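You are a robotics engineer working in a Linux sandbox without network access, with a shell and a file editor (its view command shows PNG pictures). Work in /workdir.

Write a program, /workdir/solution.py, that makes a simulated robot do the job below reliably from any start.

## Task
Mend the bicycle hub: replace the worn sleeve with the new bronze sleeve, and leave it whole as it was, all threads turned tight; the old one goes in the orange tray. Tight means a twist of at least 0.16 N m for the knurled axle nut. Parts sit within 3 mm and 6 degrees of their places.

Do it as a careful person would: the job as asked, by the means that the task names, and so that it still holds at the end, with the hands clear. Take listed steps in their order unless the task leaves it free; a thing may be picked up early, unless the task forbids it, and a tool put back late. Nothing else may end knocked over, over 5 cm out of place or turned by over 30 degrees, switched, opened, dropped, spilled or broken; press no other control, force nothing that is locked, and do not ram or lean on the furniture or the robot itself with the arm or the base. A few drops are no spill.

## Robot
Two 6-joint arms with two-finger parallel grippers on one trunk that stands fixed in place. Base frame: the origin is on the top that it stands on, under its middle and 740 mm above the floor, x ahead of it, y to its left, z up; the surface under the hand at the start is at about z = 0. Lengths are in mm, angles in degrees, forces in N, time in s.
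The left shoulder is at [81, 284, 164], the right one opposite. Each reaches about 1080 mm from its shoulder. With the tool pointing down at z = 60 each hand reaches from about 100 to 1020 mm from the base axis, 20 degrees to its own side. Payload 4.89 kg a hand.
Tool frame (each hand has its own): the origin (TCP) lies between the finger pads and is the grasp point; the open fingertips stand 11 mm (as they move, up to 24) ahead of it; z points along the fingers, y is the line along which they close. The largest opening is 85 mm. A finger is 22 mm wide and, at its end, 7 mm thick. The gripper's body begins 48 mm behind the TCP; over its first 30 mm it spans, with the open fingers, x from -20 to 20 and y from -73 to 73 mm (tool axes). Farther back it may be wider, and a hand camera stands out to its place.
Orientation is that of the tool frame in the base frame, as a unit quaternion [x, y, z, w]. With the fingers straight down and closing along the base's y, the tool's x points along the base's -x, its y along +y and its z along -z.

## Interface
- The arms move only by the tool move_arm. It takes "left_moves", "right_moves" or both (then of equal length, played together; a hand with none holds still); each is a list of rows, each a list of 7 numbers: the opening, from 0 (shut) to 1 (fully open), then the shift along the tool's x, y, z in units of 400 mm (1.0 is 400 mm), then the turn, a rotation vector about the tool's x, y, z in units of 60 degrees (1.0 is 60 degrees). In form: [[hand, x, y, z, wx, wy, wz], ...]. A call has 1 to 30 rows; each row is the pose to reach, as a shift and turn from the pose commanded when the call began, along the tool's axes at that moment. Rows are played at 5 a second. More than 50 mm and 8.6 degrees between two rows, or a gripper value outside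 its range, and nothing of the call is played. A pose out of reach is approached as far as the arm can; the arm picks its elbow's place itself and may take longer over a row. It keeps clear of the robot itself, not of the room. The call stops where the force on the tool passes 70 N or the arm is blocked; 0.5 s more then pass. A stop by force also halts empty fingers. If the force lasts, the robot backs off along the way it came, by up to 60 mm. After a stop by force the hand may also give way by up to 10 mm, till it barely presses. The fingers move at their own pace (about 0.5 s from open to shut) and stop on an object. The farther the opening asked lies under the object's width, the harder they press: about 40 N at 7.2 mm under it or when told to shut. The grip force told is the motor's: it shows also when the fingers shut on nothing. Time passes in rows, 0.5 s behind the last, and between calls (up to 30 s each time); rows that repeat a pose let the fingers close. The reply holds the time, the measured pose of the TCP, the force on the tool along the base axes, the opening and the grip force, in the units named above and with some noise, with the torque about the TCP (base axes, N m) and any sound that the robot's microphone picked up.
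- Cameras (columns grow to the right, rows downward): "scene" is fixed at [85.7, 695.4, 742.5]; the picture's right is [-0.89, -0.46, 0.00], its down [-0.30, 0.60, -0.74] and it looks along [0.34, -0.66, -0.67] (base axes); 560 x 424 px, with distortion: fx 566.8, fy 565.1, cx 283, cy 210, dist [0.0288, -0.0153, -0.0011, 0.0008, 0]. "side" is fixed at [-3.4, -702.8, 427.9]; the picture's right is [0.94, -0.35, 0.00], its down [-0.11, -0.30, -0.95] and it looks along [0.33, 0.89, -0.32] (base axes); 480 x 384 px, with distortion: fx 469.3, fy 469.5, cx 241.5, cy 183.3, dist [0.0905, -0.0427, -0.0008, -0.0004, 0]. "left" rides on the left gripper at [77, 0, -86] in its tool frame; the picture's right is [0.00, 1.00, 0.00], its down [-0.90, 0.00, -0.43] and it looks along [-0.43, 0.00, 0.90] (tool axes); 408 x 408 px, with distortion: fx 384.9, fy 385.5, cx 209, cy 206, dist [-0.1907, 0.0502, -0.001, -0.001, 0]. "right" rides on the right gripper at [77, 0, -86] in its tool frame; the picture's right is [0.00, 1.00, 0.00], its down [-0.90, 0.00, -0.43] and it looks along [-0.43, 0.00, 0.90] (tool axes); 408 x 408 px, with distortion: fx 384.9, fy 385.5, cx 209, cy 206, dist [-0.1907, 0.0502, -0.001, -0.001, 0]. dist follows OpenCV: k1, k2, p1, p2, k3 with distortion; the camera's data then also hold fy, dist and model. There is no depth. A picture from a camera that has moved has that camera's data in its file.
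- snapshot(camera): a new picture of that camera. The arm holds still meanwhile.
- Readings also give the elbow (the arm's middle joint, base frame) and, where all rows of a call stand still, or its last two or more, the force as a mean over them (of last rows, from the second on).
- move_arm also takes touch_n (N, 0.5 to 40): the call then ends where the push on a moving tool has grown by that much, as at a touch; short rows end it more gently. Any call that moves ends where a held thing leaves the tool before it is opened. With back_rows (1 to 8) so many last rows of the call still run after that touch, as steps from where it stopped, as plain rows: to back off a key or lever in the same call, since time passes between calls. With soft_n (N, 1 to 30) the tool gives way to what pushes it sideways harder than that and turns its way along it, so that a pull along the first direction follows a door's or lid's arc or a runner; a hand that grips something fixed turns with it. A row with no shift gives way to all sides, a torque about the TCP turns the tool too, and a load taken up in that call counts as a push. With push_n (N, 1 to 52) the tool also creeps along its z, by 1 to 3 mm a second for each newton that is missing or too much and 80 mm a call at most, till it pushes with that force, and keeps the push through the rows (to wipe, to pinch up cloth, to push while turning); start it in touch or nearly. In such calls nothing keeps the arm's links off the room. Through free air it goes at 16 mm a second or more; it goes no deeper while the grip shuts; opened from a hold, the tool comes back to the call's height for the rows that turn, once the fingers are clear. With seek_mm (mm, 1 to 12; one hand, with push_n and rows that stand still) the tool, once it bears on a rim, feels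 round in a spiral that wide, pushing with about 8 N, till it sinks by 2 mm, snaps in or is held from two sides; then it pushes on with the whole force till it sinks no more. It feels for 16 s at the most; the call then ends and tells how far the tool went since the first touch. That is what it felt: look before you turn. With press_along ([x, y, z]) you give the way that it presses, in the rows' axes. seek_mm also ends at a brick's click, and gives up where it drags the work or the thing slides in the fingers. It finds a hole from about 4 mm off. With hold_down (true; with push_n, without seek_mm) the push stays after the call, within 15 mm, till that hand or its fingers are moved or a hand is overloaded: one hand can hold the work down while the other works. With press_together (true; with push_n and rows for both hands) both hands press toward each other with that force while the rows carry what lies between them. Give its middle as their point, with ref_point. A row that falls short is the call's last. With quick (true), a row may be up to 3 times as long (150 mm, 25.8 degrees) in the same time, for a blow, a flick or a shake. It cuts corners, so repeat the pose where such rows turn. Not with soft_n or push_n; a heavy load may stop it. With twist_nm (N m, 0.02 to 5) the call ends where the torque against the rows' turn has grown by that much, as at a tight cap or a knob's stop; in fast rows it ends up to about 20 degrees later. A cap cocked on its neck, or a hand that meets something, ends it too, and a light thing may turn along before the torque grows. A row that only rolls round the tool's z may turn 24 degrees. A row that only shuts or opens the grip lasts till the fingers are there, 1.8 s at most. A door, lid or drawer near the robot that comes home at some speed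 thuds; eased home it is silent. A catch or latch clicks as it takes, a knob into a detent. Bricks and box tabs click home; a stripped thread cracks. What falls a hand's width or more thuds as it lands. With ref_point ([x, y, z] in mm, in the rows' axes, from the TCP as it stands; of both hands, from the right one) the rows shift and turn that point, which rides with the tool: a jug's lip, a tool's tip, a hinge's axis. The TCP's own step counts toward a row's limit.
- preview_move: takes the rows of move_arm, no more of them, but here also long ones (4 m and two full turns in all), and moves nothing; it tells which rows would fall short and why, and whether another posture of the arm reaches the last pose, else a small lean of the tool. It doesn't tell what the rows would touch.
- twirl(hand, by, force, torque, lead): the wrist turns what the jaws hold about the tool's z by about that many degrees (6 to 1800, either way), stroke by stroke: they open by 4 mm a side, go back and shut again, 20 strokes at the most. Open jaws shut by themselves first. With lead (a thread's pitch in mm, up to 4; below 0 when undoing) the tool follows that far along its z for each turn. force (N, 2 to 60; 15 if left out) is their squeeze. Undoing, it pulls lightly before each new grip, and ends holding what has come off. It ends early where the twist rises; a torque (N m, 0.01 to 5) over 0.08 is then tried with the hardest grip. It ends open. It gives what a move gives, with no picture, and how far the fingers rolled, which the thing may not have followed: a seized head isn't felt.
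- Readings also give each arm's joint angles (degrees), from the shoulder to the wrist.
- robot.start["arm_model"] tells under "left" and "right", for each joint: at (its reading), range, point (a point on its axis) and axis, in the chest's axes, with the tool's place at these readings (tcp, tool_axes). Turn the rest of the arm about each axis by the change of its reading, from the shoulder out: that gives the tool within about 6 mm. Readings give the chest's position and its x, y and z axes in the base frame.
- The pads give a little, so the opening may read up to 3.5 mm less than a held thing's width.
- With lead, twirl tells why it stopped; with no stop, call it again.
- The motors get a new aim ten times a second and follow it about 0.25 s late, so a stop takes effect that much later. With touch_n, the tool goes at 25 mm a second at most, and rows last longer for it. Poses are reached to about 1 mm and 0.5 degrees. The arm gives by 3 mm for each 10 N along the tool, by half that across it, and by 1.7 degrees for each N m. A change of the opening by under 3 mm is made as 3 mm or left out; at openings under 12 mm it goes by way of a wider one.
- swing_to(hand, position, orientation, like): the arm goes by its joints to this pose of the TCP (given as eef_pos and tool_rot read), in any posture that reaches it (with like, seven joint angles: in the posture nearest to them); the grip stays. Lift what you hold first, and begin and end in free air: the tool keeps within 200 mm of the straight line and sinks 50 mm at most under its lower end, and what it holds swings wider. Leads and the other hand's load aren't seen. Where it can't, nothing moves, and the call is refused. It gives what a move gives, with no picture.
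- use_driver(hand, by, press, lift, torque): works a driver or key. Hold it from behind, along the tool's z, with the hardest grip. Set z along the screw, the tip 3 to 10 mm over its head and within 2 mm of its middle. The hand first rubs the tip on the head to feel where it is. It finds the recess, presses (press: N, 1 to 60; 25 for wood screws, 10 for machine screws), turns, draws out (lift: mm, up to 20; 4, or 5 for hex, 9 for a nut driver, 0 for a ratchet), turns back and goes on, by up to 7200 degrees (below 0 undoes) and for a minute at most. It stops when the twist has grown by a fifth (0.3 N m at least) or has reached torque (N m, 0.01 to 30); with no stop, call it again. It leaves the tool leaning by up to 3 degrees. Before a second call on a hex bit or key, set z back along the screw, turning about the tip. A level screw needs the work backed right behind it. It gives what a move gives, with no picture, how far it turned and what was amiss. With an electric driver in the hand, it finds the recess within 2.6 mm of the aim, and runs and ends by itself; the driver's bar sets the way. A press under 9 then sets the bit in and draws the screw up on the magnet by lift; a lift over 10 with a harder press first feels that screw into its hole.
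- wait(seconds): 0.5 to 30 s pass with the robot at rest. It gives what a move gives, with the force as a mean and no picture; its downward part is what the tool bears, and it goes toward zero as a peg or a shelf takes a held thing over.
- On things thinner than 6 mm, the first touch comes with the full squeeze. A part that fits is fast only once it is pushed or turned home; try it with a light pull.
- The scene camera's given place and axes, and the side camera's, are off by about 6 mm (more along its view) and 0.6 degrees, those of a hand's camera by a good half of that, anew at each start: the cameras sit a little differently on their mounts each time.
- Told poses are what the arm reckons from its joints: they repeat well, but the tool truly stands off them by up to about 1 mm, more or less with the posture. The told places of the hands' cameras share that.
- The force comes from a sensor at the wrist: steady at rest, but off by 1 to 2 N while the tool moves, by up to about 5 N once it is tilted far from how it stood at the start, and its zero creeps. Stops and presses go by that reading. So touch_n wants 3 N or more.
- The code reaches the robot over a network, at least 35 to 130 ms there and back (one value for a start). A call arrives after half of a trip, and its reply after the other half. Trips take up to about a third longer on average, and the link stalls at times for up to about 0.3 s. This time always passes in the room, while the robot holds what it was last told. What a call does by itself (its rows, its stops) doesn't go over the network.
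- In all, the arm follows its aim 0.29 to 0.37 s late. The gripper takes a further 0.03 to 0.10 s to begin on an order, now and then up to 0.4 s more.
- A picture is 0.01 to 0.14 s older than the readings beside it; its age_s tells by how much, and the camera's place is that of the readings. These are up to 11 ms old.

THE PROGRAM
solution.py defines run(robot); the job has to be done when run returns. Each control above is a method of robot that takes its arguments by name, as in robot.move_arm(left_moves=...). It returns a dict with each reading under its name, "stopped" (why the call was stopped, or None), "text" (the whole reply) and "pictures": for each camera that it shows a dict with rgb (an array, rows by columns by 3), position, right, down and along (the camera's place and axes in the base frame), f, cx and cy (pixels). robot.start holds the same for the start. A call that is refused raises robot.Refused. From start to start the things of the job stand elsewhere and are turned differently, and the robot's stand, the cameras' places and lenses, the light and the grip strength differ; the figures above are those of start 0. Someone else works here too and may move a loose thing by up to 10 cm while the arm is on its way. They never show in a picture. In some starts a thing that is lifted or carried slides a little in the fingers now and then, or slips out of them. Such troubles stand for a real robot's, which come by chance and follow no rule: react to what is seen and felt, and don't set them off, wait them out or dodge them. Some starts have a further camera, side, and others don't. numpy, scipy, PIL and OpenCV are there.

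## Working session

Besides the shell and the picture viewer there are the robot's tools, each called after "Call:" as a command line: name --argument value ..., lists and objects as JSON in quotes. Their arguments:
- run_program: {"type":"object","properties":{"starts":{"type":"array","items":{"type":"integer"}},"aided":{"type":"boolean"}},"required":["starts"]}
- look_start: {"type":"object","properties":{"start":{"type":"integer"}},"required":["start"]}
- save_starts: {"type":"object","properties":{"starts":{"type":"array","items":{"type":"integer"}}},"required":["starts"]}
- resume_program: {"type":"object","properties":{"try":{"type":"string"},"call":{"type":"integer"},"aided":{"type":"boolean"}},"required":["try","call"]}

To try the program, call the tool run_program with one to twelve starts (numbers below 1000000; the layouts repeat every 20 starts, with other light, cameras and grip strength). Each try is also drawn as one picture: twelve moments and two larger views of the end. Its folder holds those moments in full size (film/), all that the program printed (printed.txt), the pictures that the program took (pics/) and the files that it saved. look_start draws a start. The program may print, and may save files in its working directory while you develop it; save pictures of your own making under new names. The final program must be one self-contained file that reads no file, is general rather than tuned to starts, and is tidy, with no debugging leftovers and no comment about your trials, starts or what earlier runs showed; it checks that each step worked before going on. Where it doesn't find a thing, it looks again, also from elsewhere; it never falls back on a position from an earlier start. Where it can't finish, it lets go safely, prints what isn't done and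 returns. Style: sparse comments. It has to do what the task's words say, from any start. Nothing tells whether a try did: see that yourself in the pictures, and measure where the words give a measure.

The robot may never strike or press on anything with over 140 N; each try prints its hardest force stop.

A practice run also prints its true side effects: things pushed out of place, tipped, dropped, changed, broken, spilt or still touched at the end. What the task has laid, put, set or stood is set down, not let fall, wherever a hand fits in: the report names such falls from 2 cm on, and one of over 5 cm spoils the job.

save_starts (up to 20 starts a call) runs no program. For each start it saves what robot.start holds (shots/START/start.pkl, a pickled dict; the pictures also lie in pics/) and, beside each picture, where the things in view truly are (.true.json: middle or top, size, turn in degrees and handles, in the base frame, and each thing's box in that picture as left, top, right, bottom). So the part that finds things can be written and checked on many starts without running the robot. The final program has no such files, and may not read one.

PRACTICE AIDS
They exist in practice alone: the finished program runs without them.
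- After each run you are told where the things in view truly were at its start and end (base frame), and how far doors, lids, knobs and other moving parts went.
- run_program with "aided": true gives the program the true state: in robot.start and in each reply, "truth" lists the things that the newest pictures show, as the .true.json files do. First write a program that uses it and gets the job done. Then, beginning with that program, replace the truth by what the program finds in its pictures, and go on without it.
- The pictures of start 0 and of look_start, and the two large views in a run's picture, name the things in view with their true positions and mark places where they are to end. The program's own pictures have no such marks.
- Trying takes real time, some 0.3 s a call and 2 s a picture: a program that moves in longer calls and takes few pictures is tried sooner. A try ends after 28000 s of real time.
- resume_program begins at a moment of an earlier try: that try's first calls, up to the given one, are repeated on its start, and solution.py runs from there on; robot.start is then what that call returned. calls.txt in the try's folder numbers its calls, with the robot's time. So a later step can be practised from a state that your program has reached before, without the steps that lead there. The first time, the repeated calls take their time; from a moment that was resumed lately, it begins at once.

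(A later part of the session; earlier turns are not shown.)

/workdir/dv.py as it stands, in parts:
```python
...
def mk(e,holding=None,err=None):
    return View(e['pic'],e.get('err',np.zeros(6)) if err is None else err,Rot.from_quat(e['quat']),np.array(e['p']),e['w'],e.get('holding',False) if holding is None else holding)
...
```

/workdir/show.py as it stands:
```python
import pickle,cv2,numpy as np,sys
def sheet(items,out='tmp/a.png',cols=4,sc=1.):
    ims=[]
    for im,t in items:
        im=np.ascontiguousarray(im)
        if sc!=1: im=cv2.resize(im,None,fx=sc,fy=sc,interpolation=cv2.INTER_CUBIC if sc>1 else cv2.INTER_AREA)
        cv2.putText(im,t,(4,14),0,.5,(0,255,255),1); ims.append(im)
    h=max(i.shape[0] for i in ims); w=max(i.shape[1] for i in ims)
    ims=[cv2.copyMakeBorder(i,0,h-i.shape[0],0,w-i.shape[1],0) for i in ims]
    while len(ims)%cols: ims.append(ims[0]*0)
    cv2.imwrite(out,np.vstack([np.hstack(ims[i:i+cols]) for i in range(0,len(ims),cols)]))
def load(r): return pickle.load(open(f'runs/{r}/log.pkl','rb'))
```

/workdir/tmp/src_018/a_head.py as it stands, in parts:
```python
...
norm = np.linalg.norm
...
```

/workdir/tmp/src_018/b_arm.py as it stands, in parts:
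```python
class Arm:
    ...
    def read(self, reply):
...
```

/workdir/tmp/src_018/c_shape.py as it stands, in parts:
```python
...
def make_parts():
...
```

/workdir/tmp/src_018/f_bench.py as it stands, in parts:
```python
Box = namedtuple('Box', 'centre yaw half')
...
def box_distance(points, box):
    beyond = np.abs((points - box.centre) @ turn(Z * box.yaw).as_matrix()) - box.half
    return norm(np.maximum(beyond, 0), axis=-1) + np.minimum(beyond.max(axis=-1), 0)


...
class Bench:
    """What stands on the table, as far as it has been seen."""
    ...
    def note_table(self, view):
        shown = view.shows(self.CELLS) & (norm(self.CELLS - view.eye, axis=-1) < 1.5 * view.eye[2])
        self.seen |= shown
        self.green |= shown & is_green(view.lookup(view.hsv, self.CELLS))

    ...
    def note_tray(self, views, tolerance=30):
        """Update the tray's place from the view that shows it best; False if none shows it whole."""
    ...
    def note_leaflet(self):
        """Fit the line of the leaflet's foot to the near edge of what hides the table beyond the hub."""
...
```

```bash
cd /workdir && cat src/g_job.py
```

```text
Hold = namedtuple('Hold', 'part width offset axis angle')
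NADIR = 25.6
STAND_OFF = 45.0
REST = np.array([280.0, 260.0, 400.0]), DOWN
SURVEY = [(290, 260), (450, 100), (290, -10), (250, -230)]
OUTSKIRTS = [(330, 560), (560, 400), (540, -260), (60, 170), (40, -170), (100, 700), (330, -440)]


def stances(hold):
    """Ways to put a held part on the table, the best first: (cost, tool pitch, TCP height, tilt of the part)."""
    shape, found = hold.part.shape, []
    tilts = [(0, 0), (7, 0.1), (14, 0.25), (180, 4)]
    tilts += [(50, 1), (60, 1.1), (70, 1.3)] if shape.radius > 1.5 * shape.height else [(90, 2)]
    hand = hand_model(round(hold.width))
    for tilt, cost in tilts:
        pitch = hold.angle - np.copysign(tilt, hold.angle)
        rot = DOWN * turn(Y * pitch)
        if abs(pitch) < 61:
            resting = shape.rest_height(rot.apply(hold.axis)) - rot.apply(hold.offset)[2]
            fall = max((hand[:, 3] - rot.apply(hand[:, :3])[:, 2]).max() + 0.5 - resting, 0)
            if fall < 4:
                found.append((cost + fall / 10 + abs(pitch) / 200, pitch, resting + fall, tilt))
    return sorted(found)


@lru_cache
def holds(part):
    """Ways to hold a part, each with a cost: along its axis, across it at an angle, or by its end faces."""
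    found = [(0.0, Hold(part, part.width, Z * part.above, -Z, 0))]
    middle, half, width = part.waist
    for angle in np.outer([15, 25, 35, 45, 55, 65, 90, 115, 125, 135, 145, 155, 180], [1, -1]).ravel():
        axis = turn(-Y * angle).apply(-Z)
        for along in (0, -6.5, 6.5) if half > 15 else (0,):
            for depth, aside in [(d, a) for d in (12, 8, 5, 3) for a in (0, 3, -3, 6, -6, 8, -8)]:
                offset = X * aside + Z * (fingertip(width) - depth) - axis * (middle + along)
                hold = Hold(part, width, offset, axis, angle)
                skin = part.shape.placed(offset, axis)
                on_pad = (np.abs(skin[:, 0]) < 13) & (skin[:, 2] < fingertip(width) + 2)
                if (np.abs(skin[on_pad, 1]) > width / 2 + 1.5).any() or skin[:, 2].min() < -40:
                    continue
                ways = stances(hold)
                if ways:
                    found.append((1 + ways[0][0] + 2 / depth + abs(aside) / 25, hold))
    width = part.shape.height
    for depth in (6, 0, -5):
        hold = Hold(part, width, Z * (fingertip(width) - depth), Y, 90)
        found += [(6 - depth / 10, hold)] if stances(hold) else []
    return found


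class Mechanic:
    def __init__(self, robot):
        self.robot = robot
        self.arm, self.idle_arm = Arm(robot, 'left'), Arm(robot, 'right')
        self.parts = make_parts()
        self.bench = Bench(self.parts, [self.arm.base, self.idle_arm.base])
        self.camera_error = np.zeros(6)
        self.held = None
        self.gauge_bias = np.zeros(3)
        self.last_seen = {}
        self.put_down_yaw = {}
        self.inspections = 0

    # Moving

    def gaps(self, poses, width, skip=(), in_transit=False):
        """Free space round the hand at each pose; negative where it would meet something."""
        spheres = hand_model(round(width))
        if in_transit and self.held:
            load = self.held.part.shape.placed(self.held.offset, self.held.axis)
            spheres = np.concatenate([spheres, np.insert(load, 3, 0, axis=1)])
        points = np.array([[*(pos + rot.apply(spheres[:, :3])), *self.arm.wrist_joints(pos, rot)[0]]
                           for pos, rot in poses])
        radii = np.append(spheres[:, 3], [62] * 5)
        gaps = self.bench.distance(points, skip)
        if in_transit and self.bench.hub is not None:
            column = np.maximum(norm((points - self.bench.hub)[..., :2], axis=-1) - 25, points[..., 2] - AXLE_TOP - 4)
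            gaps = np.minimum(gaps, np.minimum(column, points[..., 2] - 10))
        return np.where(points[..., 2] < radii, -1, gaps - radii).min(axis=1)

    def move(self, action):
        """Run a move, watching what the hand holds. False if it met something on the way."""
        for _ in range(3):
            arrived = action()
            if self.held and abs(self.arm.width - self.held.width) > 5:
                part = self.held.part
                self.last_seen[part], self.held = self.arm.tcp, None
                raise Slipped(f'the {part.name} slipped out of the fingers')
            if arrived or any(word in (self.arm.stopped or '') for word in ('force', 'blocked')):
                return arrived
        return False

    def line(self, pos, step=25.0, **options):
        if not self.move(lambda: self.arm.line(pos, step, **options)):
            raise Blocked('the hand was stopped on its way')

    def touches(self, pos, step, force):
        return not self.move(lambda: self.arm.line(pos, step, touch_n=force))

    def reaches(self, poses):
        return self.arm.reaches([REST, poses[0]], poses[1:])

    def route(self, pos, rot, width):
        """Poses from above the hand to above a pose, each as high as the things below it demand."""
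        arm = self.arm
        way = [(arm.pos, arm.rot)] + arm.arc((arm.pos, arm.rot), (pos, rot), 20)
        if self.held:
            heights = np.full(len(way), 80 + max(self.held.offset[2] + self.held.part.shape.height / 2, 25))
        else:
            heights = np.maximum([p[2] for p, _ in way], np.clip(max(arm.pos[2], pos[2]), 120, 320))
        while True:
            gaps = self.gaps([(at(p, z), r) for (p, r), z in zip(way, heights)], width, in_transit=True)
            tight = (gaps < 11) & (heights < 360)
            if not tight.any():
                break
            heights = heights + 7 * tight
        heights = maximum_filter1d(heights, 3)
        heights[[0, -1]] = np.maximum(heights[[0, -1]], [arm.pos[2], pos[2]])
        poses = [(at(way[0][0], heights[0]), arm.rot)]
        for (p, r), z in zip(way[1:], heights[1:]):
            count = int(norm(at(p, z) - poses[-1][0]) / 30) + 1
            poses += [(point, r) for point in np.linspace(poses[-1][0], at(p, z), count + 1)[1:]]
        return poses

    def travel(self, pos, rot, opening=0):
        """Go up as far as the things in between demand, across, and gently down."""
        arm, width = self.arm, max(self.arm.width, opening)
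        way = self.route(pos, rot, width)
        if self.gaps(way, width).min() < 0 or not arm.reaches([], way[::-4][::-1]):
            self.withdraw()
            way = self.route(pos, rot, width)
            if self.gaps(way, width).min() < 0:
                raise Blocked('there is no free way for the hand')
        if way[0][0][2] > arm.pos[2] + 0.5:
            self.line(way[0][0], 20)
        arm.opening = opening or arm.opening
        self.sweep(lambda: self.route(pos, rot, width)[1:])
        if arm.pos[2] > max(pos[2], 210) + 0.5 and not self.held:
            self.line(at(pos, max(pos[2], 210)), 20)
        if arm.pos[2] > pos[2] + 0.5:
            self.line(pos, 10, touch_n=10)

    def sweep(self, poses):
        if not self.move(lambda: self.arm.follow(poses())):
            raise Blocked('the hand was stopped on its way')

    def withdraw(self):
        arm = self.arm
        self.move(lambda: arm.line(at(arm.pos, max(arm.pos[2], 360)), 20))
        self.sweep(lambda: arm.arc((arm.pos, arm.rot), REST, 30))

    def release(self):
        self.arm.jaws(self.held.width + 16)
        self.held = None
        self.line(self.arm.pos - self.arm.rot.apply(Z) * STAND_OFF, 10)

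    def back_off(self):
        if not self.held and self.arm.width > 5:
            self.arm.jaws(self.arm.width + 10)
        self.arm.line(at(self.arm.pos, np.clip(self.arm.pos[2] + 70, 215, 500)), 12)

    def park_idle_arm(self):
        arm = self.idle_arm
        arm.line(at(arm.pos, 430))
        if not arm.follow(arm.arc((arm.pos, arm.rot), (arm.base + [40, -495, 430], orient(-100)))):
            raise GiveUp('the right arm could not move aside')

    # Seeing

    def snap(self):
        arm = self.arm
        picture = self.robot.snapshot(camera=arm.side)['pictures'][arm.side]
        return View(picture, self.camera_error, arm.tool, arm.tcp, arm.width, self.held is not None)

    def look(self, target, distance, pitch=0.0, yaw=0.0, skip=()):
        """A view of the target from about this pitch and yaw of the tool; None if there is no free place."""
        options = sorted((abs(y) / 60 + abs(p - pitch) / 20, yaw + y, p)
                         for y in range(-165, 181, 15) for p in {pitch, 0.0, NADIR, -18.0, 40.0})
        refused = 0
        for _, y, p in options:
            rot = orient(y) * turn(Y * p)
            along = rot.apply(CAMERA_ALONG)
            pos = target - along * distance - rot.apply(CAMERA_AT)
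            sight = target - np.outer(np.arange(30, distance - 40, 10), along)
            if (self.arm.suits(pos, rot) and self.bench.distance(sight, skip).min() > 10
                    and self.gaps([(pos + Z * up, rot) for up in (0, 50, 100)], 85).min() > 15):
                if self.reaches([(pos + Z * 60, rot), (pos, rot)]):
                    try:
                        self.travel(pos, rot, 85)
                        return self.snap()
                    except Blocked:
                        self.back_off()
                        refused += 6
                refused += 1
                if refused > 15:
                    break
        return None

    def overviews(self, places, distance=560.0, yaw=0.0):
        for place in places:
            view = self.look(at(place, 0), distance, NADIR, yaw, self.parts)
            if view:
                yield view

    def calibrate(self, guess):
        """Look at the hub from all round to learn both its axis and how the camera sits on the hand."""
        views = []
        for *offset, yaw in [(40, -60, 290, 0), (-30, 60, 290, 0), (0, 0, 200, 90), (0, 0, 200, -170),
                             (0, 0, 200, -90), (0, 0, 200, 0)]:
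            if self.reaches([(guess + offset, orient(yaw))]):
                self.travel(guess + offset, orient(yaw))
                views.append(self.snap())
        if len(views) < 4:
            return []
        hub, error = fit_hub(views, guess)
        for view in views:
            view.correct(error)
        if sighting(STACK, views, hub + Z * STACK_MIDDLE, Z).quality < 0.4:
            return []
        self.bench.hub, self.camera_error = hub, error
        return views

    def survey(self):
        bench = self.bench
        self.line(at(self.arm.pos, 450))
        views, close = [], []
        for places, yaw in ((SURVEY, 0), (SURVEY + OUTSKIRTS[:3], -60)):
            views += self.overviews(places, yaw=yaw)
            for guess in [] if close else bench.hub_guesses(views):
                close = close or self.calibrate(guess)
            if close:
                for view in views:
                    view.correct(self.camera_error)
                    bench.note_table(view)
                bench.note_holder(views + close)
                if bench.note_tray(views) & bench.note_leaflet():
                    break
        if not close or bench.tray is None:
            raise GiveUp('the tray was not found' if close else 'the hub was not found')
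        for part in self.parts[:-1]:
            part.centre = at(bench.hub, part.home)
        self.last_seen[self.parts[-1]] = bench.hub
        self.locate(self.parts[-1], views)

    def find_tray(self):
        """Find where the tray stands now, and give the view that showed it."""
        for k, place in enumerate([self.bench.tray.centre] * 2 + SURVEY):
            views = list(self.overviews([place], 560 if k else 420))
            if self.bench.note_tray(views):
                return views
        raise GiveUp('the tray was not found')

    def resting_poses(self, part, views, middle, reach, slack):
        """The likeliest ways in which the part stands or lies near middle, or sits on the axle."""
        bench, shape = self.bench, part.shape
        loose = [other for other in self.parts if not bench.on_axle(other)]
        places = lattice(at(middle, 0) - [reach, reach, 0], at(middle, 0) + [reach, reach, 0], 1.7 * slack)
        found = []
        for axis in resting_axes(part, 12):
            centres = places + np.outer(bench.floor(places) + shape.rest_height(axis), Z)
            centres = centres[occupied(views, centres) & (bench.distance(centres, loose) > 3)]
            if len(centres):
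                found += best_places(shape, views, centres, axis, slack)
        found = [polish(shape, views, s.centre, s.axis, 1.5 * slack, True) for s in leaders(found, 8)]
        if norm((middle - bench.hub)[:2]) < reach + 20:
            centres = bench.hub + np.outer(np.arange(part.home - 1, AXLE_TOP + shape.height / 2 + 3, 0.5), Z)
            seen = strongest(best_places(shape, views, centres, Z, 0.7, 25))
            found.append(polish(shape, views, seen.centre, Z, 1, True))
        return [seen for seen in found if self.plausible(part, views, seen)]

    def leaning_poses(self, part, views, middle, reach, slack):
        """The likeliest poses of any tilt near middle, propped on whatever is there."""
        shape = part.shape
        centres = lattice(middle - reach, middle + reach, 1.7 * slack)
        centres = centres[occupied(views, centres) & (centres[:, 2] > shape.rest_height(Z) * 0.7)]
        gap = np.minimum(self.bench.distance(centres), centres[:, 2])
        centres = centres[(gap > -6) & (gap < shape.radius + 6)]
        if not len(centres):
            return []
        found = [s for axis in any_axes(part) for s in best_places(shape, views, centres, axis, slack, 60)]
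        found = [polish(shape, views, s.centre, s.axis, 3, False) for s in leaders(found, 14)]
        propped = [self.bench.distance(shape.placed(s.centre, s.axis)).min() < 5 for s in found]
        return [seen if prop else seen._replace(score=seen.score / 2)
                for seen, prop in zip(found, propped) if self.plausible(part, views, seen)]

    def plausible(self, part, views, seen):
        """Whether a sighting has the part's colour and outline, and stands clear of the other things."""
        bench, points = self.bench, part.shape.placed(seen.centre, seen.axis)
        loose = [other for other in self.parts if not bench.on_axle(other)]
        return (seen.quality > part.sure / 2 and min(bench.hub_distance(points).min(), points[:, 2].min()) > -4.5
                and bench.distance(points, loose).min() > -18
                and has_colour(part, views, seen) and misfit_area(part.shape, views, seen) < 0.5)

    def sorted_views(self, part, views, thorough):
        """A thorough search does not count on the loose parts being where they were left."""
        trusted = [other for other in self.parts
                   if self.bench.on_axle(other) or other.centre is not None and not thorough]
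        for view in filter(None, views):
            self.bench.sort_pixels(view, part, trusted)
            yield view

    def candidates(self, part, view, thorough):
< truncated lines 304-443 >
...aches([(above + Z * 100, rot), (above, rot), (pos, rot), (pos + Z * 100, rot)]):
                        return hold, pos, rot
                    refused.append(tool)
        return None

    def grip_is_free(self, hold, pos, rot, margin):
        hand = hand_model(round(hold.width))
        if (pos[2] + rot.apply(hand[:, :3])[:, 2] - hand[:, 3]).min() < 1:
            return False
        skip = [] if hold.angle else [hold.part]
        back = -rot.apply(Z)
        way = [pos + back * d for d in (0, 12, 25)] + [pos + back * STAND_OFF + Z * up for up in (0, 40, 90)]
        return (self.gaps([(pos, rot)], hold.width + 4, skip).min() > margin
                and self.gaps([(p, rot) for p in way], min(hold.width + 16, 85), skip).min() > margin
                and self.gaps([(pos + Z * up, rot) for up in (15, 40, 80)], hold.width, [hold.part]).min() > margin)

    def plan_drag(self, part):
        """Where to set the shut fingertips on a part, and the shift towards free space: (TCP, rotation, shift)."""
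        skin = part.shape.placed(part.centre, part.axis)
        top = skin[skin[:, 2] > skin[:, 2].max() - 1.5].mean(axis=0)

        def room(shift):
            gaps = [self.bench.distance(skin + shift * share, [part]).min() for share in (0.15, 0.5, 1)]
            return 4 * min(*gaps, 0) + min(gaps[-1], 40) + abs(shift @ part.axis) / 10

        refused = 0
        for shift in sorted((heading(bearing(part.axis) + a) * 35 for a in range(0, 360, 30)), key=room)[:-4:-1]:
            for pitch in (0, 20, -20, 40, -40):
                for yaw in sorted(range(-180, 180, 15), key=abs):
                    rot = orient(yaw) * turn(Y * pitch)
                    pos = top - rot.apply(Z * fingertip(0) - X * 11 * np.sign(pitch))
                    poses = [(p, rot) for p in (pos + Z * 100, pos + Z * 40, pos, pos + shift, pos + shift + Z * 50)]
                    if refused < 15 and self.arm.suits(pos, rot) and self.gaps(poses, 0, [part]).min() > 2:
                        if self.reaches(poses):
                            return pos, rot, shift
                        refused += 1
        return None

    def drag(self, part):
        """Draw a part that cannot be gripped out of its corner, under a light press of the fingertips."""
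        arm, plan = self.arm, self.plan_drag(part)
        if plan:
            pos, rot, shift = plan
            self.travel(pos + Z * 30, rot, 0.1)
            self.touches(pos + Z * 2, 3, 4)
            press = {'push_n': 3, 'press_along': rot.inv().apply(-Z).tolist()}
            arm.line(arm.pos, hold=4, **press)
            arm.line(arm.pos + shift, 3, **press)
            self.line(arm.pos + Z * 45, 10)
        self.lose_track(part)

    def pick(self, part):
        """Try once to take hold of the part."""
        if part.centre is None:
            self.locate(part)
        arm = self.arm
        plan = self.plan_grip(part)
        if plan is None:
            self.drag(part)
            return
        hold, pos, rot = plan
        back = -rot.apply(Z)
        self.travel(pos + back * STAND_OFF, rot, min(hold.width + 16, 85))
        centre = self.confirm(part)
        if centre is None:
            self.lose_track(part)
            return
        if not self.bench.on_axle(part) and norm(centre - part.centre) > 0.1:
            pos, part.centre = pos + centre - part.centre, centre
            self.line(pos + back * STAND_OFF)
        met = self.touches(pos, 5, 8) and norm(arm.pos - pos) > 2.5
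        if not met:
            arm.jaws(0)
        self.lose_track(part)
        if met or abs(arm.width - hold.width) > 4:
            arm.jaws(hold.width + 16)
            self.line(pos + back * STAND_OFF, 10)
            return
        self.held = hold._replace(width=arm.width, offset=hold.offset + arm.tool.inv().apply(pos - arm.tcp) * [1, 0, 1])
        if hold.angle == 0:
            self.gauge(just_gripped=True)

    def plan_place(self, spots):
        """A free and reachable pose in which to let go of the held part: (TCP, rotation, tilt of the part)."""
        hold, refused = self.held, 0
        for _, pitch, height, tilt in stances(hold):
            for spot in spots:
                options = []
                for yaw in range(-180, 180, 15):
                    rot = orient(yaw) * turn(Y * pitch)
                    pos = at(spot - rot.apply(hold.offset), spot[2] + height)
                    back = -rot.apply(Z) * STAND_OFF
                    poses = [(p, rot) for p in (pos, pos + Z * 50, pos + back, pos + back + Z * 60)]
                    if tilt > 80:
                        poses += self.next_grips(spot, yaw, hold.angle, tilt)
                    if all(self.arm.suits(*pose) for pose in poses):
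                        gap = self.gaps(poses, min(hold.width + 16, 85)).min()
                        options.append((abs(yaw) / 20 - min(gap, 30), yaw, gap, poses))
                for _, _, gap, poses in sorted(options)[:3]:
                    if gap > 6 and refused < 30:
                        if self.reaches([(poses[0][0] + Z * 120, poses[0][1]), *poses[:3]]):
                            return *poses[0], tilt
                        refused += 1
        raise GiveUp(f'there is no place to put the {hold.part.name} down')

    @staticmethod
    def next_grips(spot, yaw, angle, tilt):
        """Roughly where the hand must be to turn a part on further from where it is about to be laid."""
        return [(spot + Z * 32, orient(yaw) * turn(Y * (-np.copysign(45, angle) if tilt == 90 else 50)))]

    def set_down(self, spots=None):
        """Put the held part down, as near upright as the grip allows."""
        hold, part, arm = self.held, self.held.part, self.arm
        pos, rot, tilt = self.plan_place(spots or self.bench.free_spots(part))
        self.travel(pos + Z * 30, rot)
        if spots and not self.tray_is_below():
            raise Blocked('the tray has been moved')
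        self.touches(pos - Z * 8, 2, 4)
        if arm.pos[2] > pos[2] + 17:
            self.bench.avoided.append(Box(at(pos, 20), 0, (40, 40, 20)))
            raise Blocked('something stands where the part was to go')
        self.release()
        centre = pos + rot.apply(hold.offset)
        if hold.angle == 0:
            part.centre, part.axis = centre, Z
            self.put_down_yaw[part] = yaw_and_lean(rot)[0]
        else:
            self.last_seen[part] = centre

    def tray_is_below(self):
        view, tray = self.snap(), self.bench.tray
        floor = at(tray.centre, 4) + turn(Z * tray.yaw).apply(lattice((-40, -50, 0), (40, 50, 0), 5))
        return is_green(view.lookup(view.hsv, floor[view.shows(floor)])).mean() < 0.1

    def fetch(self, part):
        """End holding the part upright by its top, standing it up first if need be."""
        for _ in range(10):
            if not self.held:
                self.pick(part)
            if self.held and self.held.angle == 0:
                return
            if self.held:
                self.set_down()
        raise GiveUp(f'the {part.name} could not be picked up')

    # The steps of the job

    def pulls_free(self):
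        arm = self.arm
        self.line(arm.pos, hold=1)
        start, force = arm.pos, arm.force[2]
        self.line(start + Z * 3, 1.5, hold=2)
        if force - arm.force[2] < 4:
            return True
        self.line(start)
        return False

    def regrip(self, wrist):
        """Open, wind the wrist to this angle, and grip the nut squarely again."""
        arm, hold, nut = self.arm, self.held, self.held.part
        self.last_seen[nut] = centre = at(self.bench.hub, self.held_centre()[2])
        self.held = None
        arm.jaws(hold.width + 13)
        arm.roll(arm.wrist - wrist)
        if norm(centre + Z * nut.above - arm.pos) > 0.4:
            self.line(centre + Z * nut.above, 4)
        arm.jaws(0)
        if abs(arm.width - nut.width) > 4:
            raise Slipped('the nut is no longer on the axle')
        self.held = hold._replace(offset=Z * (arm.tcp - centre)[2])

    def over_axle(self):
        return norm((self.arm.pos - self.bench.hub)[:2]) < 5

    def unscrew(self, nut):
        arm = self.arm
        for _ in range(14):
            if norm(self.held_centre() - at(self.bench.hub, nut.home)) > 6 and self.pulls_free():
                self.line(arm.pos + Z * 12, 4)
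                self.move(lambda: arm.roll(arm.wrist))
                return
            self.regrip(-165)
            self.move(lambda: arm.roll(arm.wrist - 165, PITCH))
        raise GiveUp('the nut does not come off')

    def take_off(self, part):
        if part.centre is None and not self.held:
            self.locate(part)
            if part.tilt < 5 and part.centre[2] < part.shape.height and self.bench.distance(part.centre, [part]) > 60:
                return
        self.fetch(part)
        if part is self.parts[0] and self.over_axle():
            self.unscrew(part)
        self.set_down()

    def discard(self, part):
        for _ in range(6):
            if self.held:
                self.set_down()
            if part.centre is None:
                self.locate(part)
            views = self.find_tray()
            if not self.bench.in_tray(part.centre):
                self.fetch(part)
                self.set_down([at(self.bench.tray.centre, 4)])
            elif polish(part.shape, views, part.centre, part.axis, 8, True).quality > 0.25:
                return
            else:
                self.lose_track(part)
        raise GiveUp('the worn sleeve did not stay in the tray')

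    def held_centre(self):
        return self.arm.tcp + self.arm.tool.apply(self.held.offset)

    def aim(self, foot, rot=None):
        """The TCP that puts the held part on the hub's axis with its foot at this height."""
        centre = at(self.bench.hub, foot + self.held.part.shape.height / 2)
        return centre - (rot or self.arm.rot).apply(self.held.offset)

    def bring_over_axle(self, part):
        self.fetch(part)
        self.travel(self.aim(AXLE_TOP + 17, orient(0)), orient(0))
        self.gauge()
        self.line(self.aim(AXLE_TOP + 6), 5)

    def is_seated(self, part):
        """Judge from just above the hub whether the part sits in its place."""
        views, home = [self.snap()], at(self.bench.hub, part.home)
        seen = polish(part.shape, views, home, Z, 1, True)
        part.centre, part.axis = home, Z
        return seen.quality > 0.3 and norm(seen.centre - home) < 3 and has_colour(part, views, seen)

    def slide_on(self, part):
        arm = self.arm
        if part.centre is None and not self.held:
            self.locate(part)
            if self.bench.on_axle(part) and abs(part.centre[2] - part.home) < 2.5:
                return
        self.bring_over_axle(part)
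        for attempt in range(6):
            self.touches(arm.pos + Z * (part.home - 4 - self.held_centre()[2]), 3, 6)
            if self.held_centre()[2] > part.home + 2:
                self.gauge()
            if self.held_centre()[2] < part.home + 2.5:
                break
            self.move(lambda: arm.line(arm.pos, hold=2, push_n=8, seek_mm=3 + attempt // 2) or True)
        else:
            self.line(self.aim(AXLE_TOP + 15), 5)
            self.set_down()
            raise Blocked(f'the {part.name} does not go onto the axle')
        self.release()
        if not self.is_seated(part):
            self.lose_track(part)
            raise Slipped(f'the {part.name} does not sit in its place')

    def start_thread(self, nut):
        arm = self.arm
        self.bring_over_axle(nut)
        for press in (1.2, 1.8, 2.4):
            self.line(self.aim(AXLE_TOP + 5), 4)
            self.move(lambda: arm.roll(arm.wrist - 168))
            self.gauge()
            self.line(self.aim(AXLE_TOP + 5), 4)
            self.touches(self.aim(AXLE_TOP - 6), 1.5, 4)
            self.line(arm.pos - Z * press)
            arm.revolve(self.bench.hub, 335, PITCH, twist_nm=0.15)
            if not self.pulls_free():
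                return
        self.line(self.aim(AXLE_TOP + 15), 4)
        self.set_down()
        raise Blocked('the nut does not catch the thread')

    def screw_on(self, nut):
        arm = self.arm
        self.fetch(nut)
        if not self.over_axle() or self.pulls_free():
            self.start_thread(nut)
        for _ in range(12):
            self.regrip(165)
            if not arm.roll(330, PITCH, twist_nm=0.12) and self.tighten():
                break
        else:
            raise GiveUp('the nut does not come tight')
        if self.held_centre()[2] > nut.home + 3:
            self.unscrew(nut)
            raise Blocked('the nut jammed above its place')
        self.release()
        if not self.is_seated(nut):
            self.lose_track(nut)
            raise Slipped('the nut does not sit in its place')

    def tighten(self):
        """Turn the nut on in small steps, feeling its twist; False if it still runs freely."""
        arm, twists = self.arm, []
        self.regrip(60)
        self.line(arm.pos, hold=2)
        slack = arm.twist
        for step in range(25):
            arm.roll(4)
            twists.append(arm.twist - slack)
            if twists[-1] > FULLY_TIGHT or (step > 8 and max(twists) < 0.1):
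                break
        return max(twists) > TIGHT

    def persist(self, step, part):
        for _ in range(8):
            try:
                return step(part)
            except (Slipped, Blocked) as trouble:
                print(f'{trouble}; trying again')
                self.back_off()
        raise GiveUp(f'too much trouble with the {part.name}')

    def let_go(self):
        """Put down whatever is still held, and take the hand clear."""
        try:
            if self.held:
                self.set_down()
        except (GiveUp, Slipped, Blocked):
            if self.held:
                self.arm.line(at(self.arm.pos, 20), 4, touch_n=5)
                self.arm.jaws(self.held.width + 16)
        self.arm.line(at(self.arm.pos, max(self.arm.pos[2], 330)), 15)


def run(robot):
    mechanic = Mechanic(robot)
    nut, sprocket, bearing, shell, worn, new = mechanic.parts
    discard = ('put the worn sleeve in the tray', mechanic.discard, worn)
    steps = [(f'take off the {part.name}', mechanic.take_off, part) for part in (nut, sprocket, bearing, shell)]
    steps += [discard] + [(f'fit the {part.name}', mechanic.slide_on, part) for part in (new, shell, bearing, sprocket)]
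    steps += [('screw the axle nut on tight', mechanic.screw_on, nut), discard]
    try:
        mechanic.park_idle_arm()
        mechanic.survey()
        while steps:
            mechanic.persist(*steps[0][1:])
            steps.pop(0)
        print('The hub is mended and the worn sleeve is in the tray.')
    except (GiveUp, Slipped, Blocked, robot.Refused) as reason:
        print(f'Stopped: {reason}. Not done: ' + '; '.join(step[0] for step in steps) + '.')
    mechanic.let_go()
```

```bash
cd /workdir && sed -n 300,446p src/g_job.py; cat src/k_const.py; cat build.sh; cat dv.py; cat tmp/margins.py
```

```text
            self.bench.sort_pixels(view, part, trusted)
            yield view

    def candidates(self, part, view, thorough):
        """Unexplained things of about the part's size in a view from afar, the nearest to its last place first."""
        self.bench.note_table(view)
        self.bench.note_tray([view], 18)
        size = np.hypot(2 * part.shape.radius, part.shape.height)
        found = self.bench.strays(*self.sorted_views(part, [view], thorough), size / 3, size + (70 if thorough else 25))
        return sorted(found, key=lambda place: norm(place - self.last_seen[part]))

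    def guesses(self, part, views, thorough):
        """Places worth a closer look: near where the part was last, round the hub, then farther and farther."""
        hub, last, yaw = self.bench.hub, self.last_seen[part], -90 * thorough
        for view in views:
            yield from self.candidates(part, view, thorough)
        if norm((last - hub)[:2]) < 12:
            yield at(hub, part.home)
        for view in self.overviews([last], 430, yaw):
            yield from self.candidates(part, view, thorough)
        if thorough or box_distance(at(last, 15), self.bench.tray) < 40:
            for view in self.sorted_views(part, self.overviews([self.bench.tray.centre], 380, yaw), thorough):
                found = self.resting_poses(part, [view], self.bench.tray.centre, 55, 2.0)
                yield from (seen.centre for seen in leaders(found, 1))
        if thorough or norm((last - hub)[:2]) < 130:
            views = [self.look(hub + Z * 85, 330, yaw=y + yaw / 2, skip=self.parts) for y in (80, -40, -160)]
            views = list(self.sorted_views(part, views, thorough))
            if views:
                found = self.resting_poses(part, views, hub, 85, 2.0)
                found += self.leaning_poses(part, views, hub + Z * 95, np.array([85, 95, 90]), 2.0)
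                yield from (seen.centre for seen in leaders(found, 3, apart=20, turned=180))
            for view in views:
                yield from self.candidates(part, view, thorough)
        for view in self.overviews(sorted(SURVEY + OUTSKIRTS, key=lambda place: norm(place - last[:2])), yaw=yaw):
            yield from self.candidates(part, view, thorough)

    def identify(self, part, views, place):
        """The part's pose near a place in close views, unless another loose part fits better there."""
        def merit(seen):
            return seen.score * seen.quality * (1 - misfit_area(part.shape, views, seen))

        best = max([NOTHING, *self.resting_poses(part, views, place, 30, 1.2)], key=merit)
        if best.quality < max(0.45, part.sure + 0.2):
            leaning = max([NOTHING, *self.leaning_poses(part, views, place, np.array([20, 20, 18]), 1.5)], key=merit)
            if 0.85 * merit(leaning) > merit(best):
                same = len(leaders([leaning, best], 2, 4, 6)) == 1
                best = best._replace(score=leaning.score, quality=leaning.quality) if same else leaning
        for rival in self.parts:
            if best.quality and best.centre[2] < 50 and rival is not part and not self.bench.on_axle(rival):
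                other = strongest(self.resting_poses(rival, views, best.centre, 8, 1.2))
                if other.score > best.score and other.quality > rival.sure:
                    return NOTHING
        return best

    def inspect(self, part, place, thorough):
        """Look closely from two sides, and from more if something is there; take the pose if it is this part."""
        self.inspections += 1
        distance = 165 + 1.2 * max(part.shape.height, 2 * part.shape.radius)
        around, views = lattice(place - 12, place + 12, 3), []
        for sides in (((0, -130), (0, -20)), ((NADIR, 0), (0, 105))):
            looks = [self.look(place, distance, pitch, yaw + 35 * (self.inspections % 3), self.parts)
                     for pitch, yaw in sides]
            views += self.sorted_views(part, looks, thorough)
            views.sort(key=lambda view: -view.lookup(view.stray, around).mean())
            if not views:
                break
            best = self.identify(part, views[:2], place)
            inside = part.shape.placed(best.centre, best.axis, 0.7)
            unexplained = np.mean([view.lookup(view.stray, inside) for view in views[:2]])
            if best.quality > part.sure * (0.75 if unexplained > 0.2 else 1.05):
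                part.centre, part.axis = best.centre, best.axis * (-1 if part.two_way and best.axis[2] < 0 else 1)
                return True
            if views[0].lookup(views[0].stray, around).mean() < 0.1:
                break
        return False

    def locate(self, part, views=()):
        for thorough in (False, True):
            tried = []
            for place in self.guesses(part, () if thorough else views, thorough):
                if sum(norm(place - other) < 15 for other in tried) < 1 + thorough:
                    tried.append(place)
                    if self.inspect(part, place, thorough):
                        return
        raise GiveUp(f'the {part.name} was not found')

    def lose_track(self, part):
        self.last_seen[part], part.centre = part.centre, None

    def confirm(self, part):
        """Check from close by that the part is as believed; its centre as seen now, or None."""
        views = [self.snap()]
        seen = polish(part.shape, views, part.centre, part.axis, 7, True)
        upright = abs(part.axis[2]) > 0.99
        if upright and not part.two_way and not self.bench.on_axle(part):
            if polish(part.shape, views, seen.centre, -part.axis, 5, True).score > seen.score:
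                return None
        if seen.quality > (0.25 if upright else 0.1) and has_colour(part, views, seen):
            return seen.centre if upright or norm(seen.centre - part.centre) > 2.5 else part.centre
        return None

    def gauge(self, just_gripped=False):
        """Follow how far the part that is held by its top has slid in the fingers since it was gripped."""
        arm, hold, views = self.arm, self.held, [self.snap()]
        shape, tool, axis = hold.part.shape, arm.tool, -arm.tool.apply(Z)
        slides = lattice((-2, 0, -2), (2, 0, 2), 0.5) if just_gripped else lattice((-6, 0, -6), (6, 0, 13), 0.5)
        centres = arm.tcp + tool.apply(Z * hold.part.above + slides)
        centre = centres[scores(shape, views, centres, axis, 0.4).argmax()]
        centre = centre + align(shape, views, lambda x: (centre + x, axis, None), np.ones(3))
        offset = tool.inv().apply(centre - arm.tcp)
        clear = sighting(shape, views, centre, axis).quality > 0.25
        if just_gripped:
            self.gauge_bias = (offset - hold.offset) * clear
        elif clear:
            self.held = hold._replace(offset=offset - self.gauge_bias)

    # Handling

    def plan_grip(self, part):
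        """The best free and reachable way to take hold of the part as it lies: (hold, TCP, rotation) or None."""
        if self.bench.on_axle(part):
            return holds(part)[0][1], at(self.bench.hub, part.centre[2] + part.above), orient(0)
        usual, options = self.put_down_yaw.get(part, 0), []
        turns = {tuple(hold.axis): frame(-hold.axis).T for _, hold in holds(part)}
        for axis in (part.axis, -part.axis) if part.two_way else (part.axis,):
            for spin in np.arange(0, 360, 15) + (bearing(axis) if abs(axis[2]) < 0.99 else 0):
                facing = frame(axis) @ orient(spin).as_matrix()
                for cost, hold in holds(part):
                    tool = facing @ turns[tuple(hold.axis)]
                    if -tool[2, 2] > 0.48 and (abs(tool[2, 1]) < 0.3 or hold.angle == 0):
                        cost += (1 + tool[2, 2]) / 2 + abs(tool[2, 1]) + abs(wrap(bearing(-tool[:, 0]) - usual)) / 900
                        options.append((cost, hold, part.centre - tool @ hold.offset, tool))
        options.sort(key=lambda option: option[0])
        refused = []
        for margin, limit in ((12, 1), (1, np.inf)):
            for cost, hold, pos, tool in options:
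                if cost > limit or len(refused) > 30:
                    break
                rot = Rot.from_matrix(tool)
                if any(np.allclose(tool, other) for other in refused) or not self.arm.suits(pos, rot):
                    continue
                if self.grip_is_free(hold, pos, rot, margin):
                    above = pos - rot.apply(Z) * STAND_OFF
                    if self.reaches([(above + Z * 100, rot), (above, rot), (pos, rot), (pos + Z * 100, rot)]):
                        return hold, pos, rot
                    refused.append(tool)
        return None
PARTS = dict(zip(['knurled axle nut','sprocket','sealed bearing','hub shell','worn sleeve','bronze sleeve'], make_parts()))
STACK_Z = STACK_MIDDLE
#!/bin/bash
# build.sh [dev [extra file]]
cd /workdir
cat src/a_head.py src/b_arm.py src/c_shape.py src/d_view.py src/e_find.py src/f_bench.py src/g_job.py > solution.py
[ "$1" = dev ] && { [ -n "$2" ] && cat "$2" >> solution.py; cat src/z_dev.py >> solution.py; }
python -c "import ast;ast.parse(open('solution.py').read())" && wc -l solution.py
import sys,pickle,cv2,numpy as np,glob,time
for f in ('a_head','b_arm','c_shape','d_view','e_find','f_bench','g_job','k_const'): exec(open(f'/workdir/src/{f}.py').read())
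from show import sheet,load
np.set_printoptions(precision=1,suppress=True,linewidth=200)
NAMES = dict(zip(['axle nut', 'sprocket', 'bearing', 'hub shell', 'worn sleeve', 'bronze sleeve'],
                 ['knurled axle nut', 'sprocket', 'sealed bearing', 'hub shell', 'worn sleeve', 'bronze sleeve']))
def mk(e,holding=None,err=None):
    return View(e['pic'],e.get('err',np.zeros(6)) if err is None else err,Rot.from_quat(e['quat']),np.array(e['p']),e['w'],e.get('holding',False) if holding is None else holding)
def tr(e,n):
    for t in e['truth'] or []:
        if t['name']==NAMES.get(n,n): return t
def draw(v,fits,crop=None,z=3,mask=False):
    im=v.rgb[:,:,::-1].copy()
    if mask: im[v.valid==0]=im[v.valid==0]//2+np.uint8([90,0,90])
    im=cv2.resize(im,None,fx=z,fy=z,interpolation=cv2.INTER_CUBIC)
    for k,(sh,c,a) in enumerate(fits):
        if sh is None: continue
        p,n,l=v.edges(sh,c,a,2.)
        for u in v.project(c+p): cv2.circle(im,tuple(np.int32(((u+.5)*z-.5)*16)),16 if z>1 else 4,[(0,0,255),(255,255,0),(0,255,0)][k%3],-1,cv2.LINE_AA,4)
    if crop:
        u=(v.project(fits[0][1])*z).astype(int); r=crop
        im=cv2.copyMakeBorder(im,r,r,r,r,0); u=np.clip(u,0,np.array(v.size)*z).astype(int); im=im[u[1]:u[1]+2*r,u[0]:u[0]+2*r]
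    return im
def runs(*pre): return sorted(r.split('/')[-2] for r in glob.glob('/workdir/runs/0*/log.pkl') if r.split('/')[-2][:3] in pre)
def part(n): return PARTS[NAMES.get(n,n)]
class FakeArm:
    pass
def mech(r,e,B=None):
    B=B or pickle.load(open(f'/workdir/runs/{r}/bench.pkl','rb'))
    m=Mechanic.__new__(Mechanic); m.parts=make_parts(); b=m.bench=Bench(m.parts,B['bases'])
    b.hub,b.green,b.seen=B['hub'],B['green'].copy(),B['seen'].copy()
    b.tray=Box(*B['tray']); b.leaflet=B['leaflet'] and Box(*B['leaflet']); b.holder=[Box(*h) for h in B['holder']]
    for p in m.parts: p.centre,p.axis=e['parts'][p.name]
    m.by={p.name:p for p in m.parts}; m.held=None; m.last_seen={}; m.put_down_yaw={}
    a=m.arm=Arm.__new__(Arm); a.base=B['bases'][0]; a.side='left'; a.reaches=lambda *a:True
    return m
exec(open('dv.py').read())
import re,collections
Q=collections.defaultdict(list)
for r in runs(*sys.argv[1:]):
    B=pickle.load(open(f'runs/{r}/bench.pkl','rb')); L=load(r); T=open(f'runs/{r}/log.txt').read()
    n=sum(e['tag']=='survey/look' for e in L); ni=sum(e['tag'].startswith('survey/locate') for e in L)
    t=[x for x in B['start'] or [] if x['name']=='hub leaflet']
    s=''
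    if t and B['leaflet']:
        c,y,h=B['leaflet']; d=np.array(t[0]['centre'])-c; s=f"leaflet d{d@heading(y):.0f} side{d@heading(y+90):.0f} yaw{wrap(t[0]['yaw']+90-y):.0f} half{h[1]:.0f}"
    tw=[float(x) for x in re.findall(r' T(-?[\d.]+)',T[T.rfind('> tighten'):T.rfind('< tighten')])]
    print(r,'survey',n,'locate',ni,s,'cal',re.findall(r'q(\S+) .*\n *< calibrate',T),'twist',tw and max(tw),'seek',T.count('seek_mm'),'confirmNone',T.count('< confirm = None'),'threadtries',len(re.findall("twist_nm': 0.15",T)))
    for m in re.finditer(r'> (confirm|is_seated) \[<([a-z ]+) \[[^\]]*\] \[([^\]]*)\]>\]\n((?:.*\n)*?) *< \1 = (\S+)',T):
        S=[(float(a),float(b)) for a,b in re.findall(r'S\((-?\d+) q(\S+) ',m[4])]
        if m[3]=='0.0, 0.0, 1.0' and S and m[5] not in('None','False'):
            Q[m[1],m[2]].append((S[0][1],r))
            if len(S)>1: Q['flip',m[2]].append((round(S[0][0]/max(S[1][0],1),2),r))
        elif m[5] in('None','False'): print('    ',m[1],m[2],m[3],S,re.findall(r'truth .*',m[4]))
for k in sorted(Q): print(k,len(Q[k]),[(a,b[9:]) for a,b in sorted(Q[k])[:4]],'median',np.median([a for a,b in Q[k]]))
```

```bash
cd /workdir && cat src/z_dev.py; ls runs | tail -30; ls tmp | head -100
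```

```text
import pickle, sys, time, traceback, functools
main_run = run
LOG, TRUTH, STATE = [], {}, {}
NAMES = dict(zip(['axle nut', 'sprocket', 'bearing', 'hub shell', 'worn sleeve', 'bronze sleeve'],
                 ['knurled axle nut', 'sprocket', 'sealed bearing', 'hub shell', 'worn sleeve', 'bronze sleeve']))
np.set_printoptions(precision=1, suppress=True, linewidth=200)


def brief(v):
    if isinstance(v, Part):
        return f'<{v.name} {None if v.centre is None else np.round(v.centre, 1)} {np.round(v.axis, 2).tolist()}>'
    if isinstance(v, Sighting):
        return f'S({v.score:.0f} q{v.quality:.2f} {v.centre} {np.round(v.axis, 2).tolist()})'
    if isinstance(v, Hold):
        return f'H({v.part.name} w{v.width:.1f} off{v.offset} ax{np.round(v.axis, 3).tolist()} a{v.angle})'
    if isinstance(v, Rot):
        y, l = yaw_and_lean(v)
        return f'R({y:.0f} {np.round(l)})'
    if isinstance(v, View):
        return 'view'
    if isinstance(v, (list, tuple)):
        if len(v) == 6 and isinstance(v[0], Part):
            return 'parts'
        return '[' + ', '.join(brief(x) for x in v[:6]) + ']'
    if isinstance(v, np.ndarray) and v.size > 6:
        return f'arr{v.shape}'
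    if isinstance(v, float):
        return f'{v:.2f}'
    return str(v)


class Spy:
    def __init__(self, robot):
        self.real, self.start, self.Refused, self.n, self.t = robot, robot.start, robot.Refused, 0, 0

    def __getattr__(self, name):
        def call(**kw):
            if name == 'move_arm' and 'meddle' in globals():
                meddle(kw)
            r = getattr(self.real, name)(**kw)
            self.n += 1
            self.t = r.get('t', self.t)
            for t in r.get('truth') or []:
                TRUTH[t['name']] = t
            pad = ' ' * STATE['depth']
            if name == 'snapshot':
                m = STATE['m']
                tag = '/'.join(STATE['stack'])
                LOG.append(dict(tag=tag, pic=r['pictures'][kw['camera']], p=m.arm.tcp, quat=m.arm.tool.as_quat(), w=m.arm.width,
                                truth=r.get('truth'), err=m.camera_error, holding=m.held is not None, hub=m.bench.hub, n=self.n,
                                held=m.held and (m.held.part.name, *m.held[1:]),
                                parts={p.name: (p.centre, p.axis) for p in m.parts}))
                print(f'{pad}#{self.n} PIC {len(LOG) - 1}')
                for p in m.parts:
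                    for t in r.get('truth') or []:
                        if t['name'] == NAMES[p.name] and p is STATE.get('part'):
                            print(f'{pad}   truth', p.name, t['centre'], 'tilt', t.get('tilt'), t.get('foot_top_z'))
            elif name == 'preview_move':
                if 'short' in r['text']:
                    print(f'{pad}#{self.n} preview short', len(kw['left_moves']), ' '.join(l for l in r['text'].splitlines() if 'short' in l)[:260])
            else:
                s = 'left' if 'left_moves' in kw or name != 'move_arm' else 'right'
                o = {k: v for k, v in kw.items() if 'moves' not in k}
                rows = kw.get(s + '_moves', [[0] * 7])
                print(f"{pad}#{self.n} t{self.t:.0f} {s[0]} n{len(rows)} {o or ''} p{np.array(r[s + '_eef_pos'])} {brief(Rot.from_quat(r[s + '_tool_rot']))} q6 {r[s + '_joint angles'][-1]:.0f}"
                      f" w{r[s + '_gripper_width']} F{np.array(r[s + '_force'])} T{r[s + '_ft_torque'][2]} {(r['stopped'] or '')[:60]} {[l for l in r['text'].splitlines() if 'sound' in l or 'heard' in l or 'crack' in l] or ''}")
            return r
        return call


def traced(cls, name):
    f = getattr(cls, name)

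    @functools.wraps(f)
    def g(self, *a, **k):
        STATE['m'] = self
        for x in a:
            if isinstance(x, Part) and name in ('take_off', 'discard', 'slide_on', 'screw_on', 'locate'):
                STATE['part'] = x
        pad = ' ' * STATE['depth']
        print(f'{pad}> {name} {brief(a)}')
        STATE['depth'] += 1
        STATE['stack'].append(name)
        t0 = time.process_time()
        try:
            hook = globals().get('before_' + name)
            if hook:
                hook(self, *a)
            r = f(self, *a, **k)
            print(f'{pad}< {name} = {brief(r)} cpu {time.process_time() - t0:.1f} {brief(self.held) if name == "gauge" else ""}'
                  f'{[brief(x) for x in a if isinstance(x, Part)] if name in ("inspect", "is_seated", "locate") else ""}')
            return r
        except Exception as e:
            print(f'{pad}! {name} {e!r}')
            raise
        finally:
            STATE['depth'] -= 1
            STATE['stack'].pop()
    setattr(cls, name, g)


for _n in ('survey calibrate find_tray resting_poses leaning_poses candidates inspect locate confirm gauge plan_grip pick plan_place '
           'set_down fetch pulls_free unscrew take_off discard bring_over_axle is_seated slide_on start_thread screw_on tighten let_go '
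           'back_off look identify drag plan_drag withdraw').split() + list(globals().get('EXTRA_TRACE', [])):
    if hasattr(Mechanic, _n):
        traced(Mechanic, _n)

_sighting = sighting


def sighting(shape, views, centre, axis):
    s = _sighting(shape, views, centre, axis)
    if STATE['stack'] and STATE['stack'][-1] in ('confirm', 'gauge', 'is_seated', 'calibrate'):
        print(' ' * STATE['depth'] + brief(s))
    return s


def run(robot):
    STATE.update(depth=0, stack=[], rng=np.random.default_rng(int(robot.start['pictures']['left']['rgb'].sum())))
    out = sys.stdout
    sys.stdout = open('log.txt', 'w', buffering=1)
    spy = Spy(robot)
    for t in robot.start.get('truth') or []:
        TRUTH[t['name']] = t
    t0 = time.process_time()
    try:
        globals().get('dev_job', main_run)(spy)
    except Exception as e:
        traceback.print_exc(file=sys.stdout)
        print(repr(e)[:200], file=out)
    finally:
        m = STATE.get('m')
        pickle.dump(LOG, open('log.pkl', 'wb'))
        if m:
            b = m.bench
            pickle.dump(dict(hub=b.hub, err=m.camera_error, green=b.green, seen=b.seen, tray=b.tray and tuple(b.tray),
                             leaflet=b.leaflet and tuple(b.leaflet), holder=[tuple(h) for h in b.holder], start=robot.start.get('truth'),
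                             bases=b.bases), open('bench.pkl', 'wb'))
        sys.stdout.close()
        sys.stdout = out
        for line in open('log.txt'):
            if line[0] not in ' #<>!':
                print(line.rstrip()[:160])
        print(f'calls {spy.n} t {spy.t:.0f} cpu {time.process_time() - t0:.0f} pics {len(LOG)}')
017_start46
017_start47
017_start48
017_start49
017_start53
017_start54
018_start100
018_start101
018_start102
018_start103
018_start104
018_start105
018_start106
018_start107
018_start108
018_start109
018_start110
018_start111
019_start108
019_start52
019_start53
019_start55
019_start56
019_start57
019_start58
019_start59
019_start60
019_start61
019_start62
019_start63
a.png
b.png
bench_inspect.py
c1.py
cal.pkl
cal.py
cal2.py
d0.txt
d1.txt
drops.pkl
drops.py
dump
dump.py
fit_shell.py
g1.py
g2.py
lay.py
margins.py
mc.py
mc0.pkl
mc1.pkl
mc2.py
o0.txt
o1.txt
p1.py
p2.py
p3.py
p4.py
p5.py
p6.py
p7.py
q1.py
q2.py
q3.py
q4.py
rank.py
sc0.png
sc1.png
sc2.png
sc3.png
shell.pkl
slips.py
solution_018.py
spots.py
spots2.py
src_015
src_017
src_018
t1.py
traym.py
v1.py
v10.py
v11.py
v2.py
v3.py
v4.py
v5.py
v6.py
v7.py
v8.py
v9.py
wall.py
x_drop.py
x_drop8.py
x_strip.py
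```

```bash
cd /workdir && export OMP_NUM_THREADS=1 OPENBLAS_NUM_THREADS=1 && cat > tmp/leaf.py <<'E'
exec(open('dv.py').read())
ims=[]
for r in sys.argv[1:]:
    B=pickle.load(open(f'runs/{r}/bench.pkl','rb')); L=load(r)
    parts=make_parts(); b=Bench(parts,B['bases']); b.hub=B['hub']; b.holder=[Box(*h) for h in B['holder']]
    vs=[mk(e,err=B['err']) for e in L if e['tag']=='survey/look']
    for v in vs[:4]: b.note_table(v)
    b.note_tray(vs[:4])
    ok=b.note_leaflet()
    t=[x for x in B['start'] or [] if x['name']=='hub leaflet']
    print(r,ok,b.leaflet,t and (t[0]['centre'],t[0]['yaw'],t[0]['size']))
    im=np.zeros(b.seen.shape+(3,),np.uint8); im[b.seen]=(90,90,90); im[b.green]=(0,150,0)
    if b.leaflet: im[np.abs(box_distance(b.CELLS+Z*100,b.leaflet))<3]=(0,0,255)
    if t: 
        c=np.array(t[0]['centre']); im[norm(b.CELLS[...,:2]-c[:2],axis=-1)<8]=(255,255,0)
    im[norm(b.CELLS[...,:2]-b.hub[:2],axis=-1)<8]=(255,0,255)
    ims.append(cv2.resize(im[::-1,::-1],None,fx=2,fy=2,interpolation=cv2.INTER_NEAREST))
    ims.append(cv2.resize(np.vstack([np.hstack([v.rgb[:,:,::-1] for v in vs[k:k+2]]) for k in (0,2)]),(550,550)))
cv2.imwrite('tmp/a.png',np.vstack([np.hstack(ims[k:k+2]) for k in range(0,len(ims),2)]))
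E
rm -f tmp/a.png; python tmp/leaf.py 019_start108 019_start61
```

```text
019_start108 False None ([528.0, 96.0, 133.0], -90.0, [420.0, 193.0, 265.0])
019_start61 False Box(centre=array([625.4, 313.9, 135. ]), yaw=np.float64(-4.0), half=(100, np.float64(332.81531233259204), 135)) ([557.0, 232.0, 133.0], -81.0, [420.0, 193.0, 265.0])
```

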